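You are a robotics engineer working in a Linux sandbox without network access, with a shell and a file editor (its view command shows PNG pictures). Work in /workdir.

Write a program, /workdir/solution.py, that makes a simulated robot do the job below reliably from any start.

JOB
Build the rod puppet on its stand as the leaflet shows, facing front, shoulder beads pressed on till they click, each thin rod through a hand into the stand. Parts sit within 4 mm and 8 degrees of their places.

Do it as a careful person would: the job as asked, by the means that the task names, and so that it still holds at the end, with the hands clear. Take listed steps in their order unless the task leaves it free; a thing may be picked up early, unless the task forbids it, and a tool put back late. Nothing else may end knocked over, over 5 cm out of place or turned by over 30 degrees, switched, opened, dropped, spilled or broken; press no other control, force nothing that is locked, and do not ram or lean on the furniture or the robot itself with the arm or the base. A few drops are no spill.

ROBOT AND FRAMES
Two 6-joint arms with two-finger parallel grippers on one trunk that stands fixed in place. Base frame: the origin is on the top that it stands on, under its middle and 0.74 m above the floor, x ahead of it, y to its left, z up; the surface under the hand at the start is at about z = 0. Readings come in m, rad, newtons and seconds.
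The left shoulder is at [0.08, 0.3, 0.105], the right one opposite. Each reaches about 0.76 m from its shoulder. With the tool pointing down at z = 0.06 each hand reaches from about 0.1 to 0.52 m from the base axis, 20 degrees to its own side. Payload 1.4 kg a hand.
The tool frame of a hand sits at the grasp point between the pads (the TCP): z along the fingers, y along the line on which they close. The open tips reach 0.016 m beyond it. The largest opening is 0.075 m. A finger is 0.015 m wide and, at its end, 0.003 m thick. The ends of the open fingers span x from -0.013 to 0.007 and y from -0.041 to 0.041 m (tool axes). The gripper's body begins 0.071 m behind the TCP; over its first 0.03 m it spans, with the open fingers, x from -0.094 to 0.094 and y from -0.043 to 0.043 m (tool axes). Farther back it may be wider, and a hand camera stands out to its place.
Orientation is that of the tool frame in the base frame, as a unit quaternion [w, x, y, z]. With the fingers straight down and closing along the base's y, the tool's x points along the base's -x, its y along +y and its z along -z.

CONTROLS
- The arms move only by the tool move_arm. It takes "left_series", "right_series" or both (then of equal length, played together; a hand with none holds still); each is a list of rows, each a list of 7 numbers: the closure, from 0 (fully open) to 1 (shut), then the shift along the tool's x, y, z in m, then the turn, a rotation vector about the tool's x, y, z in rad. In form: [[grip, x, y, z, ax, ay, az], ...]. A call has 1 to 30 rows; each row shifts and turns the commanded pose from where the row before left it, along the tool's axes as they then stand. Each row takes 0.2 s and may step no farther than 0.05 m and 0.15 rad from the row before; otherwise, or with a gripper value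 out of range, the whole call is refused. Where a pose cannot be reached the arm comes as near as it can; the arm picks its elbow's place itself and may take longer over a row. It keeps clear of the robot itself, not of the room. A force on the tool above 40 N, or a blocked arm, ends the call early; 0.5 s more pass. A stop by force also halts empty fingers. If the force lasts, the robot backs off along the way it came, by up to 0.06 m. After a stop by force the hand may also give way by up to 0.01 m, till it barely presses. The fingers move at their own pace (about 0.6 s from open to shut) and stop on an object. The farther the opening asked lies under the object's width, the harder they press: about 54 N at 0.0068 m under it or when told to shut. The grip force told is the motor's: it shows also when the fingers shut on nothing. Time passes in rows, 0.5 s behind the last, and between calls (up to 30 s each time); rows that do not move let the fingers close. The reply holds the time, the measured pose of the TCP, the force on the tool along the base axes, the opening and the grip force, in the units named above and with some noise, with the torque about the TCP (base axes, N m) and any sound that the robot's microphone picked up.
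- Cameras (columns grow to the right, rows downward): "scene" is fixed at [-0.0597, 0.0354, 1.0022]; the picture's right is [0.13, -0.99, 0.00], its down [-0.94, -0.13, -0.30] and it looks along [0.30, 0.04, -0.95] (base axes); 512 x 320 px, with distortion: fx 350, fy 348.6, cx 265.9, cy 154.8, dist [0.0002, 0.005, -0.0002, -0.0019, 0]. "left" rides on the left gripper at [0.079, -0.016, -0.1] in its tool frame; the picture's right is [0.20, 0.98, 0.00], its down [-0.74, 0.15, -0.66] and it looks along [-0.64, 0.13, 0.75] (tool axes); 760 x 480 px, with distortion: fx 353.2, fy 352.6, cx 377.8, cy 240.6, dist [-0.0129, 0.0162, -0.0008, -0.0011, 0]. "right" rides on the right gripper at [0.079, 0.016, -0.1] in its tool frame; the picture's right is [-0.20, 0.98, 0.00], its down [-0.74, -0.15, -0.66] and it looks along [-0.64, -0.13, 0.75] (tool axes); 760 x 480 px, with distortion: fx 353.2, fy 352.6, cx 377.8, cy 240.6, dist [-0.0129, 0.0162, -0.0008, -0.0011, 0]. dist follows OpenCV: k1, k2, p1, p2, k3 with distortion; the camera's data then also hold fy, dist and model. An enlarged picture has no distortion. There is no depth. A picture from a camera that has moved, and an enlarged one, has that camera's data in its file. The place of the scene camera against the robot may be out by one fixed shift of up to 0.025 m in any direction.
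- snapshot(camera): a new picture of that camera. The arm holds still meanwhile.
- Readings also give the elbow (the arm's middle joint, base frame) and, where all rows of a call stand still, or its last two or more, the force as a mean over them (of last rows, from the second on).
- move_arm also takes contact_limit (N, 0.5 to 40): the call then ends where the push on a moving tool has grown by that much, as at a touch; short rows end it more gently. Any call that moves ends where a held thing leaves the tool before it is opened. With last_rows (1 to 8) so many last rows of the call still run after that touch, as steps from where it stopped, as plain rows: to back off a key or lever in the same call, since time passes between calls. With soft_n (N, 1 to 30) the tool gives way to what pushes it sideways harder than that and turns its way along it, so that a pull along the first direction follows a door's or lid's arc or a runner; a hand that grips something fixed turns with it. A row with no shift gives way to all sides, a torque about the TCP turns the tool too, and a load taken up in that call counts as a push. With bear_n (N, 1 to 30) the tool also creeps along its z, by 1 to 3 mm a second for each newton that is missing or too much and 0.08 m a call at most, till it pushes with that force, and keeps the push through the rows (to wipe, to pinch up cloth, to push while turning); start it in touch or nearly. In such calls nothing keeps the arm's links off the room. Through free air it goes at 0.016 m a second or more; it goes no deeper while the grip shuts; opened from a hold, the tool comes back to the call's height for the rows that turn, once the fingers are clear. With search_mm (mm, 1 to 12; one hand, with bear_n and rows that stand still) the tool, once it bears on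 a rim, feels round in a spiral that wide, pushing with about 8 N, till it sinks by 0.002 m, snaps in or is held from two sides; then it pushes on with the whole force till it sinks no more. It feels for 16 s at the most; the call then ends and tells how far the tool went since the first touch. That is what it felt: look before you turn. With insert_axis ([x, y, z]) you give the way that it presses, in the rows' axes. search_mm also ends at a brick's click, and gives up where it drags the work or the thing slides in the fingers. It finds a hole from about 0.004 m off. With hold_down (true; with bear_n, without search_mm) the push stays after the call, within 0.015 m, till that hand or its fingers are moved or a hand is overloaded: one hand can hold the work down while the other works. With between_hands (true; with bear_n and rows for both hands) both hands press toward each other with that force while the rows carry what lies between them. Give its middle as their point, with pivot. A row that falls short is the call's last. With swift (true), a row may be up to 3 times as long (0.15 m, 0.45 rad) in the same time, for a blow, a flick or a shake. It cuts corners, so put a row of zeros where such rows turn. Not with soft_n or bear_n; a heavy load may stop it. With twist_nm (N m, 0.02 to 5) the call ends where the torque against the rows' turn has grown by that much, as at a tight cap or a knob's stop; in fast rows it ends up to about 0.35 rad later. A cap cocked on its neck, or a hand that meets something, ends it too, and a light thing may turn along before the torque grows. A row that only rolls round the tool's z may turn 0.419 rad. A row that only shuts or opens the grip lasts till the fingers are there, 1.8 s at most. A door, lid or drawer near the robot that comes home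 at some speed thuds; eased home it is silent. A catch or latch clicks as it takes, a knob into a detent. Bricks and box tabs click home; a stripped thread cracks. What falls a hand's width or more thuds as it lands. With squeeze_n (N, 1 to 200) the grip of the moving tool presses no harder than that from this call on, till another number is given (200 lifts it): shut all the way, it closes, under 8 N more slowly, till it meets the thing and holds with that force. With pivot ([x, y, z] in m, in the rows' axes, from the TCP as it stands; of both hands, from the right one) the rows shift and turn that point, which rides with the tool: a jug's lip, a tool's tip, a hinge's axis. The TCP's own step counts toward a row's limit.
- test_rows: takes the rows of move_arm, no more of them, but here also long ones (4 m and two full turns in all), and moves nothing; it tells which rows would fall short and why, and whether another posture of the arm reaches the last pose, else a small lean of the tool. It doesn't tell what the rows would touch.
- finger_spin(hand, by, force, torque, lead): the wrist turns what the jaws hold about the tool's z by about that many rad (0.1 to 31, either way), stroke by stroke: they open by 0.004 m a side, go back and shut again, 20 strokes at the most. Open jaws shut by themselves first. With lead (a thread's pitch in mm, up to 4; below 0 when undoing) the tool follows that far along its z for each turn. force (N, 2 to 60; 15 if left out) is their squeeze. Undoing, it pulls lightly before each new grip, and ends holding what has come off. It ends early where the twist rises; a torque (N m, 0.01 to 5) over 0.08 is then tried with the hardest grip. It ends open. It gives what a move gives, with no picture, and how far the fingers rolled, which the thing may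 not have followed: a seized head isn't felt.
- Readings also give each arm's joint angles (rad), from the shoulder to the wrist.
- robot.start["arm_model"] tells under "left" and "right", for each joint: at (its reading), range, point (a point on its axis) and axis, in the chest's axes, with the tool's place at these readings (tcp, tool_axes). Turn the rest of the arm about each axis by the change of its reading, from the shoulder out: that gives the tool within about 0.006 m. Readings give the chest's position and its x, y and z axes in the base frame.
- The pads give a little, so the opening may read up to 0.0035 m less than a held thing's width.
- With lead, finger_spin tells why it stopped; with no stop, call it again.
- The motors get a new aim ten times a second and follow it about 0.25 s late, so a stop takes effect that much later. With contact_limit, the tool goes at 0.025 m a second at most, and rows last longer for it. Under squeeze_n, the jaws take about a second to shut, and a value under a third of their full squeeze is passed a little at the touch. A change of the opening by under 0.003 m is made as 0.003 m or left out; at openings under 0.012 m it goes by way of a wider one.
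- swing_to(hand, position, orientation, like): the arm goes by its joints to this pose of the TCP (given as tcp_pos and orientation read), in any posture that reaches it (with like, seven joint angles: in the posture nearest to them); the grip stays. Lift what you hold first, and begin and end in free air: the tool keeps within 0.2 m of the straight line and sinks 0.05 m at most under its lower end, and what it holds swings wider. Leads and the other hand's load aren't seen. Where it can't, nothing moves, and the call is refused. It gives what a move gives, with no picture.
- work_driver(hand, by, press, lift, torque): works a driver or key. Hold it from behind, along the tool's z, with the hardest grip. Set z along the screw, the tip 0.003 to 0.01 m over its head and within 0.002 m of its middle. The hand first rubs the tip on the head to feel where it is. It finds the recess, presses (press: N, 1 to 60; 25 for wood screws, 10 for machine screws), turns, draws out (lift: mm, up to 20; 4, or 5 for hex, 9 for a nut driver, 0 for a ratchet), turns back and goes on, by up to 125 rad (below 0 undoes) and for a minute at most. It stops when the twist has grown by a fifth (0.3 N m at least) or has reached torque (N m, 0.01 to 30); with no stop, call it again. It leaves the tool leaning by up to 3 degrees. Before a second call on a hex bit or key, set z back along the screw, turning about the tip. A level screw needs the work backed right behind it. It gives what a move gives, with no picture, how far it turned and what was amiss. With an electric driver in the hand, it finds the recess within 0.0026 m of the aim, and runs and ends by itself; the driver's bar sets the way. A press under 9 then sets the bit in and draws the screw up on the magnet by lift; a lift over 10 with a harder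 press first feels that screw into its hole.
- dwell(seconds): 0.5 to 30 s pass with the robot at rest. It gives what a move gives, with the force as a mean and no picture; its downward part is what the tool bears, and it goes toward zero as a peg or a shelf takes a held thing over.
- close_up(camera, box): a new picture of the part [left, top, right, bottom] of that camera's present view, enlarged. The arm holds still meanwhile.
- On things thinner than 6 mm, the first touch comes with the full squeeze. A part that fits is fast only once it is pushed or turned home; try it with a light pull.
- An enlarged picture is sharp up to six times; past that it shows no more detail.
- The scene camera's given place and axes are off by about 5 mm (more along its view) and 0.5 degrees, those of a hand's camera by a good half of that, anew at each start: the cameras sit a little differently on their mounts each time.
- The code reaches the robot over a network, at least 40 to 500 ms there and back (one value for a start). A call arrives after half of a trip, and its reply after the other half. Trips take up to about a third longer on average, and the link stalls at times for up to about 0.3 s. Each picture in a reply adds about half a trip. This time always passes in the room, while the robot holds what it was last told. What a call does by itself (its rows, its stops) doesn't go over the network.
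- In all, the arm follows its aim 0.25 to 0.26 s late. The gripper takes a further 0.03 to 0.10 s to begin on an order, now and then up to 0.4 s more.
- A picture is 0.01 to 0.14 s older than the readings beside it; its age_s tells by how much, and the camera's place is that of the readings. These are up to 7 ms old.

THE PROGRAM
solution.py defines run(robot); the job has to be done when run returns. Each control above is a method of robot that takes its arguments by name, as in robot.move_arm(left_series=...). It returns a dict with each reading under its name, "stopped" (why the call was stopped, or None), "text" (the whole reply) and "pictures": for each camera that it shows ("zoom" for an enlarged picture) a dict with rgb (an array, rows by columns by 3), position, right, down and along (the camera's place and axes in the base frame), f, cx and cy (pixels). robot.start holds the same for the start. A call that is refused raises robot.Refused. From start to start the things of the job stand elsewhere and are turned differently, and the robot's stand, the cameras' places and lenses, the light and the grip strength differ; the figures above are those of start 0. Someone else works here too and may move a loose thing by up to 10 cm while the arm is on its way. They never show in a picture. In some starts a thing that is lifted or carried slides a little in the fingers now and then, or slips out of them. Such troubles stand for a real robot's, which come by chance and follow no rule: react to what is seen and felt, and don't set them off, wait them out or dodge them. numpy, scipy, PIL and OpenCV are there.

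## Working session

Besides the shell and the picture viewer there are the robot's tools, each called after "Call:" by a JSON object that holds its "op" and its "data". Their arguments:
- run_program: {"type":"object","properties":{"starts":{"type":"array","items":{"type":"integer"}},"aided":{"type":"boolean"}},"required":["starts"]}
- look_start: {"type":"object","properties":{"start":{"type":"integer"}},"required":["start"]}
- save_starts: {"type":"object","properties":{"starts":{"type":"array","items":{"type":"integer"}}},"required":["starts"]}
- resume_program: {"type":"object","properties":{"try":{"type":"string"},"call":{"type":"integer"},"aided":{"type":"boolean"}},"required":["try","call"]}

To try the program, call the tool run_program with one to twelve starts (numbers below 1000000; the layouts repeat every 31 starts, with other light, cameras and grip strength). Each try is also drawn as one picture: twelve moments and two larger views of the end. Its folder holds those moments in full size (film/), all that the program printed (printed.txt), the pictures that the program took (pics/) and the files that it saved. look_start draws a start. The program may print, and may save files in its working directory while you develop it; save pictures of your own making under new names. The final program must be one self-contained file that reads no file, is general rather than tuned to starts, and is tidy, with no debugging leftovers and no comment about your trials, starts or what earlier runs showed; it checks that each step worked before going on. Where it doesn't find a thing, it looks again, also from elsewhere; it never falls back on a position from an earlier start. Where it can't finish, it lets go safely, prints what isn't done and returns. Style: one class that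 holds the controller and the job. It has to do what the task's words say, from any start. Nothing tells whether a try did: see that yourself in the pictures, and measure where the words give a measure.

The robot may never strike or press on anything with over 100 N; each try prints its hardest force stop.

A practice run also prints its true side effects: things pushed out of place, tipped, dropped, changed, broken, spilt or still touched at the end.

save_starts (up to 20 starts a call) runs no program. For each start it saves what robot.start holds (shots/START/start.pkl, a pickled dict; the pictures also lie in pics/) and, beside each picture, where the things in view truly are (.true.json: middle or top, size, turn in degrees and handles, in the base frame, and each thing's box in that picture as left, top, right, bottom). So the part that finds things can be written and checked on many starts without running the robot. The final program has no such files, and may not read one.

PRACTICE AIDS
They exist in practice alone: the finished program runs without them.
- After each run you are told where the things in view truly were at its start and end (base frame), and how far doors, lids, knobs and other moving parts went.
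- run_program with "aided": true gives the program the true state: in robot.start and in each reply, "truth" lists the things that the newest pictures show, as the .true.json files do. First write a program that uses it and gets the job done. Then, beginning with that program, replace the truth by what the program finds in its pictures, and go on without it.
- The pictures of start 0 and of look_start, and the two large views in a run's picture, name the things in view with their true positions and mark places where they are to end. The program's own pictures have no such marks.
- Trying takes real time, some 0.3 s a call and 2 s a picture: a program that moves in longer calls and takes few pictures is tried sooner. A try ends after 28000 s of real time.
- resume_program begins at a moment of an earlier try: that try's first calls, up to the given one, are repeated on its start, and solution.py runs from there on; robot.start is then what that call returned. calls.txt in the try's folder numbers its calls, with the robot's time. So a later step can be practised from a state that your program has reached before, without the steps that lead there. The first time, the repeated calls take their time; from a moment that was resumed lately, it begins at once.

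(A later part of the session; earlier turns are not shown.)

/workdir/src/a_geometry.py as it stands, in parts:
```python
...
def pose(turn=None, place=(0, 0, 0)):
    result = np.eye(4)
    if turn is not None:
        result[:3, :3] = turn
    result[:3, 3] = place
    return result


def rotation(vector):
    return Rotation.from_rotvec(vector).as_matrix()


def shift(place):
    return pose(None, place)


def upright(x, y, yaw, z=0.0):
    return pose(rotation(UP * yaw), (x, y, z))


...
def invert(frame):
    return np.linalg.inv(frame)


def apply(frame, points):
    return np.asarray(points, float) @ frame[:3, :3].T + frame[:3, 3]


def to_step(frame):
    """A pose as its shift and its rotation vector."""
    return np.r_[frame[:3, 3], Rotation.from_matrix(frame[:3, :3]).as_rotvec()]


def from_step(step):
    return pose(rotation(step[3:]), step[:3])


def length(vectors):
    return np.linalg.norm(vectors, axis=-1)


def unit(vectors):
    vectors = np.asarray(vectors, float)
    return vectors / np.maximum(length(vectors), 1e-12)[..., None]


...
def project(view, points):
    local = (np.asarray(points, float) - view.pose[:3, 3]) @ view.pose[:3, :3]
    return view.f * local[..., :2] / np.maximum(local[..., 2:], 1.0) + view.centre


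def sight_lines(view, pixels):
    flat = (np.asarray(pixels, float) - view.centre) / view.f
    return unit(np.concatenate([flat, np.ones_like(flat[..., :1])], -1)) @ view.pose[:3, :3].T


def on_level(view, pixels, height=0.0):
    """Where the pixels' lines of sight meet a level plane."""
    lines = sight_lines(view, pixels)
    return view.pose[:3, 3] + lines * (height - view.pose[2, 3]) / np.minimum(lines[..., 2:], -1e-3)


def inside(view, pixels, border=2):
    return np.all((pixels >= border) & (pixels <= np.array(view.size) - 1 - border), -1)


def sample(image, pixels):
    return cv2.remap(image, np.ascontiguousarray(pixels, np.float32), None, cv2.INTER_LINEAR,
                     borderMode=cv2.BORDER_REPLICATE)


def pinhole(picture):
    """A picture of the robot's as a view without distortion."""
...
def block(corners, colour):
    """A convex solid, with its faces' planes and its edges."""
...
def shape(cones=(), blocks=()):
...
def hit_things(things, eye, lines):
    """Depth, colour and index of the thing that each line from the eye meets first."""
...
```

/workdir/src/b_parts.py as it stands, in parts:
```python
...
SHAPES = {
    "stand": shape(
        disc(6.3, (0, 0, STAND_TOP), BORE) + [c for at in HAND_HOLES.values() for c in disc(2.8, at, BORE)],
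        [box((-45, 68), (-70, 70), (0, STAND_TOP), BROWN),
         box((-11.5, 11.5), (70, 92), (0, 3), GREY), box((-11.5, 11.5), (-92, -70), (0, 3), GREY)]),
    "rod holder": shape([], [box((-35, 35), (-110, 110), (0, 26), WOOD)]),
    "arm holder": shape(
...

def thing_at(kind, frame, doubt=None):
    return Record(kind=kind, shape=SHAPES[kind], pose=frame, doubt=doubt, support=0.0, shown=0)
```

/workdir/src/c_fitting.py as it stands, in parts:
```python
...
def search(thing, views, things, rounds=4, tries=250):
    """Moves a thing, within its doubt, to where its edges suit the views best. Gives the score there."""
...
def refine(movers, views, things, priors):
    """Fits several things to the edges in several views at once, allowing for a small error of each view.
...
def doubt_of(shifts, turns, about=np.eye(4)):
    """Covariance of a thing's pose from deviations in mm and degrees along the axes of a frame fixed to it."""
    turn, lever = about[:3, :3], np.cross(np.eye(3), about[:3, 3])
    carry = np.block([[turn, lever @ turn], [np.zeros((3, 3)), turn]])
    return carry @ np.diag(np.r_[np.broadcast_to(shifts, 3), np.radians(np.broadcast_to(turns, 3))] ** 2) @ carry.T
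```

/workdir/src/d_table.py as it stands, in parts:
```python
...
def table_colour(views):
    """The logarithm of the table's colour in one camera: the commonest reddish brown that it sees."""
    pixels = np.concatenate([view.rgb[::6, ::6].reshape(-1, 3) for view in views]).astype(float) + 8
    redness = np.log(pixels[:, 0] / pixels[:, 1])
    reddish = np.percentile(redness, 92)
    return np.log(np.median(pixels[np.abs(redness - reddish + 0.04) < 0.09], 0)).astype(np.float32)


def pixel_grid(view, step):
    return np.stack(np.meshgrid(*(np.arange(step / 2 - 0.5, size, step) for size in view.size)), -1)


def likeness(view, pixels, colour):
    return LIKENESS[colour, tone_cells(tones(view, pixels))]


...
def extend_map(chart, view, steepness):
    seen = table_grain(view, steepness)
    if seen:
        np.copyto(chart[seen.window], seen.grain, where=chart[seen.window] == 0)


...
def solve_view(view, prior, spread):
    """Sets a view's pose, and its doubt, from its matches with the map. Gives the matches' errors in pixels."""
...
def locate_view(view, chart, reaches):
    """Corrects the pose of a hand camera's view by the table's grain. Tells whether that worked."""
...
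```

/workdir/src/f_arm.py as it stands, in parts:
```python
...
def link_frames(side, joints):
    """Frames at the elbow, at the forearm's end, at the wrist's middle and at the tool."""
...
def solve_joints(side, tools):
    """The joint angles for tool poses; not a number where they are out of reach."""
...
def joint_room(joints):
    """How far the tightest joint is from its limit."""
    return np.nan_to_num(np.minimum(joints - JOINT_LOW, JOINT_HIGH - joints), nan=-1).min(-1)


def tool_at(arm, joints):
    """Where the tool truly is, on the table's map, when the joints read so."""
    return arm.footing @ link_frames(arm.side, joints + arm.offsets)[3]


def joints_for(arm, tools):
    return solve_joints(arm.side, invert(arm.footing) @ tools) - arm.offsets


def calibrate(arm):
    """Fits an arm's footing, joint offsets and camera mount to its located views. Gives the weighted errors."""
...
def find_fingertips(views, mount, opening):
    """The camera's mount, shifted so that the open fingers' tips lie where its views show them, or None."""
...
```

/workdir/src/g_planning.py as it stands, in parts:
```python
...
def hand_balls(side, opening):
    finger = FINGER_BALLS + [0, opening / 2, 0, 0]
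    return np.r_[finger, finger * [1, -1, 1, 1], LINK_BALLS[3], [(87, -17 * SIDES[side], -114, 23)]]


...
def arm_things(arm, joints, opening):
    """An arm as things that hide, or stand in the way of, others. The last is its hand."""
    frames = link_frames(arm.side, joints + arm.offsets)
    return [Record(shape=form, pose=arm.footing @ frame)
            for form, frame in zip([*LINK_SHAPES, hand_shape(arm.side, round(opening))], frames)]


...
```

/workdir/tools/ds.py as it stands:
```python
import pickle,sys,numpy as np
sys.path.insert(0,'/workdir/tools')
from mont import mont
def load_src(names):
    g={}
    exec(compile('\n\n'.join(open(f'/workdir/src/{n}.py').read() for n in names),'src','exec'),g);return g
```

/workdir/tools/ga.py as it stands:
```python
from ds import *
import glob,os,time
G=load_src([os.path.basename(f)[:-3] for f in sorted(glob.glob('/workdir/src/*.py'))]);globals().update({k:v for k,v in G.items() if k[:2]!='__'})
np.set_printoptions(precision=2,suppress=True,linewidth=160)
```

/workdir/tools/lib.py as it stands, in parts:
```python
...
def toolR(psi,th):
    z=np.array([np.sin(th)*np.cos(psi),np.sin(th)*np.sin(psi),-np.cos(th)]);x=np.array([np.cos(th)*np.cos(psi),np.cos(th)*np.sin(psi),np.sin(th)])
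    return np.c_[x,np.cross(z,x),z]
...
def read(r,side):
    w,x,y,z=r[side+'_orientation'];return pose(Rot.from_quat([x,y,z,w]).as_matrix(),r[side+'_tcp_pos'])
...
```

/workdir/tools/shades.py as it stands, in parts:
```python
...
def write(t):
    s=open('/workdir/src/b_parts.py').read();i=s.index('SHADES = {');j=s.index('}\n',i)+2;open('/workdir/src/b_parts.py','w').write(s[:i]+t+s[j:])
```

View /workdir/tmp/a.png

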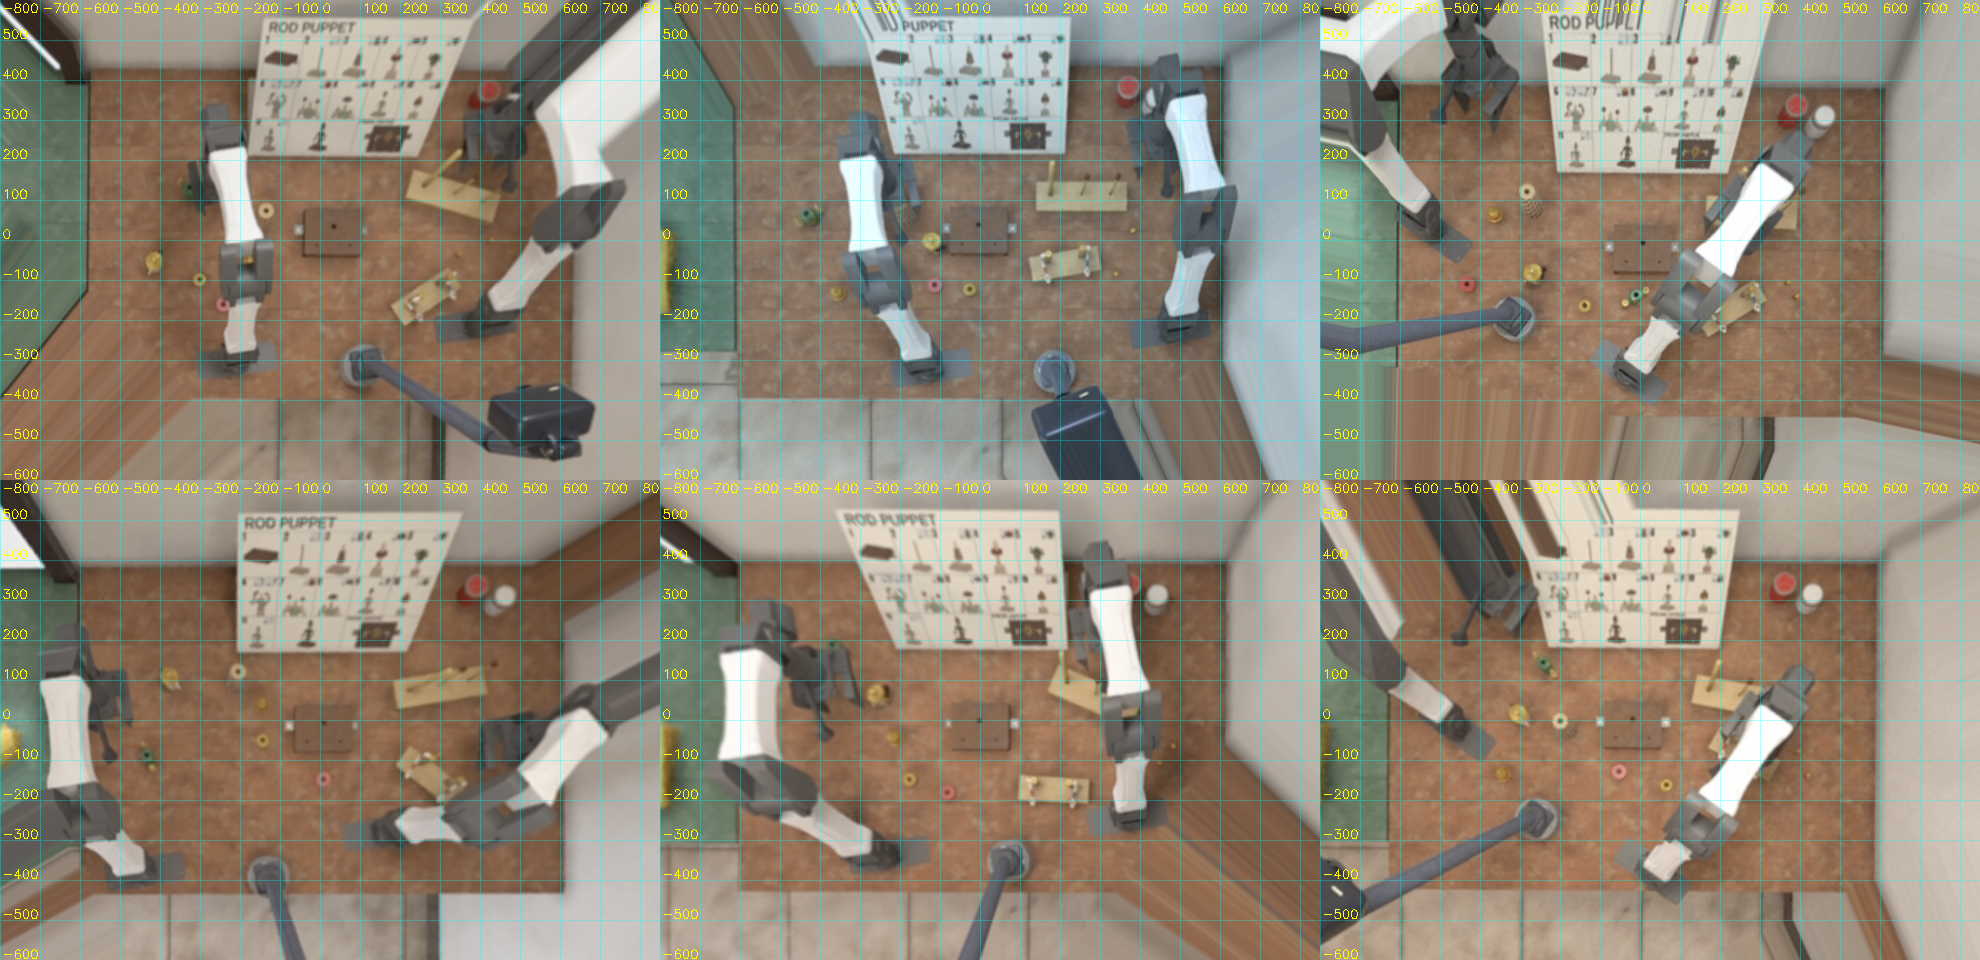

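```bash
cd /workdir && cat > src/e_finding.py <<'EOF'
# ---------------------------------------------------------------- finding things on the table

def level_map(views, grid, colour, height):
    """How much the views agree that a colour lies at this height over each place of the grid."""
    points = np.dstack([grid, np.full(grid.shape[:2], height)]).astype(np.float32)
    total, count = np.zeros(grid.shape[:2]), np.full(grid.shape[:2], 0.2)
    for view in views:
        pixels = project(view, points)
        shown = inside(view, pixels)
        if shown.any():
            window = ndimage.find_objects(shown.astype(int))[0]
            shown = shown[window] * sample(view.unhidden, pixels[window] / 8 - 0.44)
            total[window] += shown * likeness(view, pixels[window], colour)
            count[window] += shown
    return (total / count).astype(np.float32)


def likely_poses(kind, rest, views, middle, reach, count, cell=3):
    """Poses, about a middle, at which the colours seen from above suit a thing that rests in the given way."""
    form = SHAPES[kind]
    grid = middle + np.stack(np.meshgrid(*(np.arange(-r, r, cell) for r in reach), indexing="ij"), -1)
    half = int((length(apply(rest, form.middle)[:2]) + form.radius + 20) / cell)
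    eye = 1e4 * UP
    lines = unit(np.c_[np.indices((2 * half + 1,) * 2).reshape(2, -1).T * cell - half * cell, np.zeros((2 * half + 1) ** 2)] - eye)
    depth, colours, _ = (a.reshape(2 * half + 1, -1) for a in hit_things([thing_at(kind, rest)], eye, lines))
    layers = []
    for colour in set(colours.ravel()) - {NOTHING, BORE}:
        patch = (colours == colour).astype(np.float32)
        if patch.sum() > 0.05 * (colours != NOTHING).sum():
            ring = cv2.dilate(patch, cv2.getStructuringElement(cv2.MORPH_ELLIPSE, (11, 11))) - patch
            layers.append((level_map(views, grid, colour, eye[2] - np.median(depth[patch > 0])),
                           patch / patch.sum() - 0.7 * ring / ring.sum()))
    yaws = np.arange(0, 360, 360 if kind in ROUND and abs(rest[2, 2]) > 0.99 else 5)
    best, turn = np.full(grid.shape[:2], -np.inf), np.zeros(grid.shape[:2])
    for yaw in yaws:
        spin = cv2.getRotationMatrix2D((half, half), float(yaw), 1)
        score = sum(cv2.filter2D(level, -1, cv2.warpAffine(kernel, spin, kernel.shape)) for level, kernel in layers)
        best, turn = np.maximum(score, best), np.where(score > best, np.radians(yaw), turn)
    peaks = np.argwhere((best == ndimage.maximum_filter(best, 7)) & (best > 0.1))
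    peaks = sorted(map(tuple, peaks), key=lambda peak: -best[peak])[:count]
    return [upright(*grid[peak], turn[peak]) @ rest for peak in peaks]


def best_views(views, point, count):
    """The views that show a point largest."""
    def size(view):
        pixel = project(view, point)
        return inside(view, pixel, 12) * sample(view.unhidden, pixel[None, None] / 8)[0, 0] * view.f / length(point - view.pose[:3, 3])

    return [view for view in sorted(views, key=size, reverse=True)[:count] if size(view) > 0]


def try_pose(kind, frame, views, things):
    """The thing fitted near a pose on the table, turned whichever way suits the views best."""
    views, trials = best_views(views, apply(frame, SHAPES[kind].middle), 4), []
    turns = 1 if kind in ROUND or frame[2, 2] < 0.99 else 8 if kind == "head" else 2
    for yaw in np.arange(turns) * 2 * np.pi / turns:
        thing = thing_at(kind, frame @ upright(0, 0, yaw))
        prior = thing.pose, sliding_doubt(thing, 3, 15 if kind == "head" else 5)
        thing.doubt = prior[1]
        trials.append((search(thing, views, things), thing, prior))
    trials = sorted(trials, key=lambda trial: -trial[0])[:2]
    for _, thing, prior in trials:
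        thing.doubt = prior[1] / 4
        search(thing, views, things)
        refine([thing], views, things, [prior])
    return max((thing for _, thing, _ in trials), key=lambda thing: thing.support)


def sliding_doubt(thing, slide, turn):
    """The doubt of a thing that rests on the table."""
    tip = 0.05 if abs(thing.pose[2, 2]) > 0.999 else 2.5
    return doubt_of((slide, slide, 0.2 + tip / 3), (tip, tip, turn), pose(thing.pose[:3, :3].T, thing.shape.middle))
EOF
python - <<'EOF'
s=open('/workdir/src/b_parts.py').read()
s=s.replace('''    "rod holder": shape(''','''    "leaflet": shape([], [block([(x, y, z) for x, z in ((0, 0), (-186, 266), (-194, 266), (-194, 0)) for y in (-210, 210)], WHITE)]),
    "rod holder": shape(''')
s=s.replace('''

def thing_at''','''ROUND = {"main rod", "thin rod", "skirt", "sash", "bead", "collar", "crown"}


def thing_at''')
open('/workdir/src/b_parts.py','w').write(s)
EOF
cat > src/k_job.py <<'EOF'
# ---------------------------------------------------------------- the job

FRICTION = np.array([6, 17, 17, 13, 13, 12]) * 1e-3
# High postures of the left arm, close to its base, from which its camera overlooks the table.
LOOKOUTS = np.array([(-0.2, -0.55, 1.75, 1.45, 0, 0), (-0.55, -0.3, 1.7, 1.4, 0.5, 1.8), (-0.7, -0.4, 1.7, 1.45, 0.1, 0.7),
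                     (-0.2, -0.5, 1.7, 1.4, 0.3, -1.8), (-0.1, -0.5, 1.7, 1.4, -0.3, -1.9), (-0.4, -0.3, 1.5, 1.4, -0.4, -1.7),
                     (-0.7, -0.4, 1.7, 1.4, -0.3, -1.6)])


class Setback(Exception):
    """A step did not work as it should."""


class PuppetBuilder:
    def __init__(self, robot):
        self.robot = robot
        self.things, self.room, self.balance = {}, [Record(shape=MAST, pose=np.eye(4))], {}
        self.chart = np.zeros(MAP_SIZE, np.float32)
        self.scene = pinhole(robot.start["pictures"]["scene"])
        self.arms = [Record(side=side, footing=np.eye(4), offsets=np.zeros(6), calibration=np.zeros(18), mount_spread=4,
                            sightings=[], closure=0.0, held=None, lost=True, lag=np.outer([-1, 1], FRICTION))
                     for side in SIDES]
        self.take_readings(robot.start)
        for arm in self.arms:
            arm.lens = pinhole(robot.start["pictures"][arm.side])
            arm.mount = arm.given_mount = invert(arm.tool) @ arm.lens.pose
            arm.command = arm.joints

    # ------------------------------------------------------------ moving

    def take_readings(self, reply):
        for arm in self.arms:
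            w, x, y, z = reply[arm.side + "_orientation"]
            tool = pose(Rotation.from_quat([x, y, z, w]).as_matrix(), 1000 * np.array(reply[arm.side + "_tcp_pos"]))
            arm.joints = solve_joints(arm.side, tool)
            arm.tool, arm.opening = tool_at(arm, arm.joints), 1000 * reply[arm.side + "_opening"]
        return reply

    def other(self, arm):
        return self.arms[arm is self.arms[0]]

    def play(self, arm, postures, **options):
        """Commands the postures, one to a row. Gives the last reply."""
        for first in range(0, len(postures), 30):
            part = np.array([arm.command, *postures[first:first + 30]])
            tools = link_frames(arm.side, part)[3]
            rows = [[arm.closure, *(to_step(invert(a) @ b) / [1000, 1000, 1000, 1, 1, 1]).tolist()]
                    for a, b in zip(tools, tools[1:])]
            reply = self.take_readings(self.robot.move_arm(**{arm.side + "_series": rows}, **options))
            arm.command = part[-1]
            if reply["stopped"] or np.abs(arm.command - arm.joints).max() > 0.12:
                arm.command, arm.lost = arm.joints, True
                raise Setback(f"the {arm.side} arm was stopped: {reply['stopped']}")
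        return reply

    def regain(self, arm):
        """Makes the commanded pose known again, for the rows build on it."""
        tool, q, sign = link_frames(arm.side, arm.joints)[3], arm.joints, SIDES[arm.side]
        x, y, z, w = Rotation.from_matrix(tool[:3, :3]).as_quat()
        like = np.array([-sign * q[0], q[1], 0, q[2], q[3], sign * q[4] + np.pi / 2, -sign * q[5]])
        try:
            self.take_readings(self.robot.swing_to(hand=arm.side, position=(tool[:3, 3] / 1000).tolist(),
                                                   orientation=[w, x, y, z], like=like.tolist()))
            arm.command, arm.lost = q, False
        except self.robot.Refused:
            pass

    def sweep(self, arm, corners, stride=45):
        """Moves by the joints through the postures, easing in and out."""
        corners = np.array([arm.command, *corners])
        far = np.r_[0, np.cumsum(length(np.diff(corners, axis=0) * np.maximum(JOINT_LEVER, 330)))]
        count = int(np.ceil(far[-1] / stride)) + 4
        paces = np.minimum(np.minimum(np.arange(count) + 1, count - np.arange(count)) / 4, 1)
        path = [np.array([np.interp(there, far, angles) for angles in corners.T])
                for there in np.r_[0, np.cumsum(paces)] / paces.sum() * far[-1]]
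        turns = Rotation.from_matrix(link_frames(arm.side, np.array(path))[3][:, :3, :3])
        splits = np.ceil((turns[:-1].inv() * turns[1:]).magnitude() / 0.145 + 1e-9).astype(int)
        self.play(arm, [q for a, b, n in zip(path, path[1:], splits) for q in np.linspace(a, b, n + 1)[1:]] + [corners[-1]])

    def glide(self, arm, tool, pace=5.0, **options):
        """Moves the tool on a straight line, leading each joint by the lag that its friction causes."""
        start, step = arm.joints, to_step(invert(arm.tool) @ tool)
        count = int(np.ceil(max(length(step[:3]), 150 * length(step[3:]), 0.1) / pace))
        path = joints_for(arm, np.array([arm.tool @ from_step(step * k / count) for k in range(count + 1)]))
        if joint_room(path).min() < -0.02:
            raise Setback("out of reach")
        way = np.sign(np.diff(path, axis=0)) * (np.ptp(path, axis=0) * JOINT_LEVER > 0.3)
        commands = path[1:] + arm.lag.mean(0) + way * np.ptp(arm.lag, axis=0) / 2
        reply = self.play(arm, [commands[0] - path[1] + path[0], *commands, commands[-1]], **options)
        for j in np.flatnonzero(way[-1] * np.sign(path[-1] - start) > 0):
            arm.lag[int(way[-1, j] > 0), j] = np.clip(arm.command[j] - arm.joints[j], -2.5 * FRICTION[j], 2.5 * FRICTION[j])
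        return reply

    # ------------------------------------------------------------ seeing

    def prepare(self, view, camera, frame, error):
        view.pose, view.error, view.balance = frame, error, self.balance.get(camera)
        view.robot = [thing for arm in self.arms for thing in arm_things(arm, arm.joints, arm.opening)] + self.room[:1]
        for k, arm in enumerate(self.arms):
            if arm.side == camera:
                view.robot[4 * k + 3].pose = frame @ invert(arm.mount)
        grid = pixel_grid(view, 8)
        hidden = hit_things(view.robot, frame[:3, 3], sight_lines(view, grid).reshape(-1, 3))[2] >= 0
        view.unhidden = 1 - hidden.reshape(grid.shape[:2]).astype(np.float32)
        return view

    def snapshot(self, arm):
        """A view from a hand's camera, placed by the table's grain where that shows, else by the arm's joints."""
        view = pinhole(self.robot.snapshot(camera=arm.side)["pictures"][arm.side])
        view.balance = self.balance.setdefault(arm.side, table_colour([view]))
        view.pose, view.joints = arm.tool @ arm.mount, arm.joints
        view.located = locate_view(view, self.chart, (7, 3) if len(arm.sightings) > 6 else (70, 10, 3))
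        if view.located:
            arm.sightings.append(Record(**{**vars(view), "rgb": None}))
            calibrate(arm)
            arm.tool = tool_at(arm, arm.joints)
        return self.prepare(view, arm.side, view.pose, 0.3 if view.located else 1.2)

    def enlarge(self, camera, view, pixel, zoom):
        half = np.array(view.size) / zoom / 2
        pixel = np.clip(pixel, half, view.size - half)
        reply = self.robot.close_up(camera=camera, box=[int(round(v)) for v in (*(pixel - half), *(pixel + half))])
        return self.prepare(pinhole(reply["pictures"]["zoom"]), camera, view.pose, view.error)

    def scan_table(self):
        """Enlarged views of the scene camera that together cover the table before the robot."""
        self.scene.rgb = self.robot.snapshot(camera="scene")["pictures"]["scene"]["rgb"]
        self.scene.error = 0.5
        self.scene.balance = self.balance.setdefault("scene", table_colour([self.scene]))
        zoom = np.clip(1.2 * length(self.scene.pose[:3, 3] - (300, 0, 0)) / self.scene.f, 2, 6)
        grid = pixel_grid(self.scene, 2)
        near = (np.abs(on_level(self.scene, grid)[..., :2] - (300, 0)) < (400, 720)).all(-1)
        pixels = grid[ndimage.binary_opening(near & (likeness(self.scene, grid, TABLE) > 0.3))]
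        tile = 0.96 * np.array(self.scene.size) / zoom
        tiles, counts = np.unique((pixels - pixels.min(0)) // tile, axis=0, return_counts=True)
        return [self.enlarge("scene", self.scene, pixels.min(0) + (index + 0.5) * tile, zoom)
                for index in tiles[counts * 4 > 0.06 * tile.prod()]]

    def level_scene(self, tiles, views):
        """Corrects the scene camera's tilt and height, so that the hands' views agree best with its map."""
        given = self.scene.pose
        sightings = [(s, s.pose, project(self.scene, s.places)) for arm in self.arms for s in arm.sightings]

        def errors(change):
            self.scene.pose = pose(rotation([change[0] / 1000, change[1] / 1000, 0]) @ given[:3, :3], given[:3, 3] + change[2] * UP)
            gaps = [change / 10]
            for sighting, first, pixels in sightings:
                sighting.places = on_level(self.scene, pixels)
                sighting.pose = shift((sighting.places - on_level(Record(**{**vars(sighting), "pose": first}), sighting.pixels)).mean(0)) @ first
                gaps.append(np.arcsinh(solve_view(sighting, sighting.pose, 30).ravel() / 0.4))
            return np.concatenate(gaps + [calibrate(arm) for arm in self.arms])

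        change = np.zeros(3)
        for _ in range(2):
            gaps = errors(change)
            change -= np.linalg.lstsq(np.array([errors(change + step) - gaps for step in 2 * np.eye(3)]).T / 2, gaps)[0]
        errors(change)
        self.chart[:] = 0
        for view, frame in zip(tiles + views, [self.scene.pose] * len(tiles) + [s.pose for s, _, _ in sightings]):
            view.robot = [Record(shape=part.shape, pose=frame @ invert(view.pose) @ part.pose) for part in view.robot]
            view.pose = frame
            extend_map(self.chart, view, 0.3 if frame is self.scene.pose else 0.6)

    def survey(self):
        """Raises both arms, maps the table and calibrates the arms against that map. Gives the views."""
        mirrors = [np.array([SIDES[arm.side], 1, 1, 1, SIDES[arm.side], SIDES[arm.side]]) for arm in self.arms]
        for arm, mirror in zip(self.arms, mirrors):
            self.sweep(arm, [arm.joints - [0, 0.6, 0, 0, 0, 0]])
            self.regain(arm)
            self.sweep(arm, [LOOKOUTS[0] * mirror])
        tiles, views = self.scan_table(), []
        for tile in tiles:
            extend_map(self.chart, tile, 0.3)
        for arm, mirror in zip(self.arms, mirrors):
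            seen = []
            for lookout in np.roll(LOOKOUTS, -1, 0):
                self.sweep(arm, [lookout * mirror])
                seen.append(self.snapshot(arm))
            self.balance[arm.side] = table_colour(seen)
            for view in seen:
                view.balance = self.balance[arm.side]
            mount = find_fingertips(seen, arm.given_mount, arm.opening)
            if mount is not None:
                arm.given_mount, arm.mount_spread = mount, 0.1
            views += [view for view in seen if view.located]
            if len(arm.sightings) < 3:
                raise Setback(f"the {arm.side} camera does not find its place on the table")
        self.level_scene(tiles, views)
        return tiles + views
EOF
cat > tmp/t4.py <<'EOF'
import sys;sys.path.insert(0,'/workdir/tools')
from ga import *
L=LOOKOUTS
for a,b in zip(L,np.roll(L,-1,0)):
    q=np.linspace(a,b,30);T=link_frames('left',q)[3];B=hand_balls('left',75);C=B[:,:3]@T[:,:3,:3].transpose(0,2,1)+T[:,None,:3,3]
    print((C[...,2]-B[:,3]).min(),(length(C[...,:2]-[60,300])+B[:,3]).max(),(C[...,1]+B[:,3]-300+0.16*(C[...,0]-60)).max(),(C[...,1]-B[:,3]).min(),(length(C[...,:2])-B[:,3]).min())
EOF
python tmp/t4.py
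cat > solution.py <<'EOF'
import os
os.environ['OPENBLAS_NUM_THREADS']='1'
import sys;sys.path.insert(0,'/workdir/tools')
from ga import *
def run(robot):
    t0=time.process_time()
    b=PuppetBuilder(robot);V=b.survey();b.robot=None
    pickle.dump((vars(b),V),open('survey.pkl','wb'));b.robot=robot
    print(len(V),time.process_time()-t0,[(len(a.sightings),a.mount_spread) for a in b.arms])
    if int(os.getcwd().split('start')[1]) not in(0,4,7): return
    arm=b.arms[0];import lib
    rng=np.random.default_rng(0);L=[]
    T0=pose(lib.toolR(np.radians(150),np.radians(-38)),[310,110,190])
    for i in range(12):
        T=shift(rng.normal(0,10,3))@T0
        b.sweep(arm,[joints_for(arm,shift(rng.normal(0,10,3)+[0,0,30])@T),joints_for(arm,shift([0,0,25])@T)])
        for z in(18,12,8,5,3,1.5,-2,-6,4,3,2):
            if z in(8,): T=shift([*rng.normal(0,1.2,2),0])@T
            g=shift([0,0,z])@T;q0=arm.joints;r=b.glide(arm,g,2.5);L.append((i,z,g,arm.tool,q0,joints_for(arm,g),arm.joints,arm.command,r['left_contact_force']))
    pickle.dump(L,open('glide.pkl','wb'))
EOF
```

```text
214.179617613956 317.3526422880883 113.58145483372508 149.55494562933816 255.26543469901014
211.45170707134463 317.3526422880883 81.64186816589608 114.46233134160812 212.31071723938325
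211.45170707134463 277.7767403663713 82.76541662295676 114.46233134160812 190.55555787575597
240.07195070407505 282.7400986926072 82.76541662295676 125.64191351210397 263.1993994583229
268.0462146610205 323.9055462124928 51.453058940441345 66.33137547298901 199.88255800382916
241.19090482628613 323.9055462124928 0.22238120189633293 45.88903949733377 112.84729573315789
217.75571249133247 292.61116286839894 56.232924023960095 45.88903949733377 112.84729573315789
```

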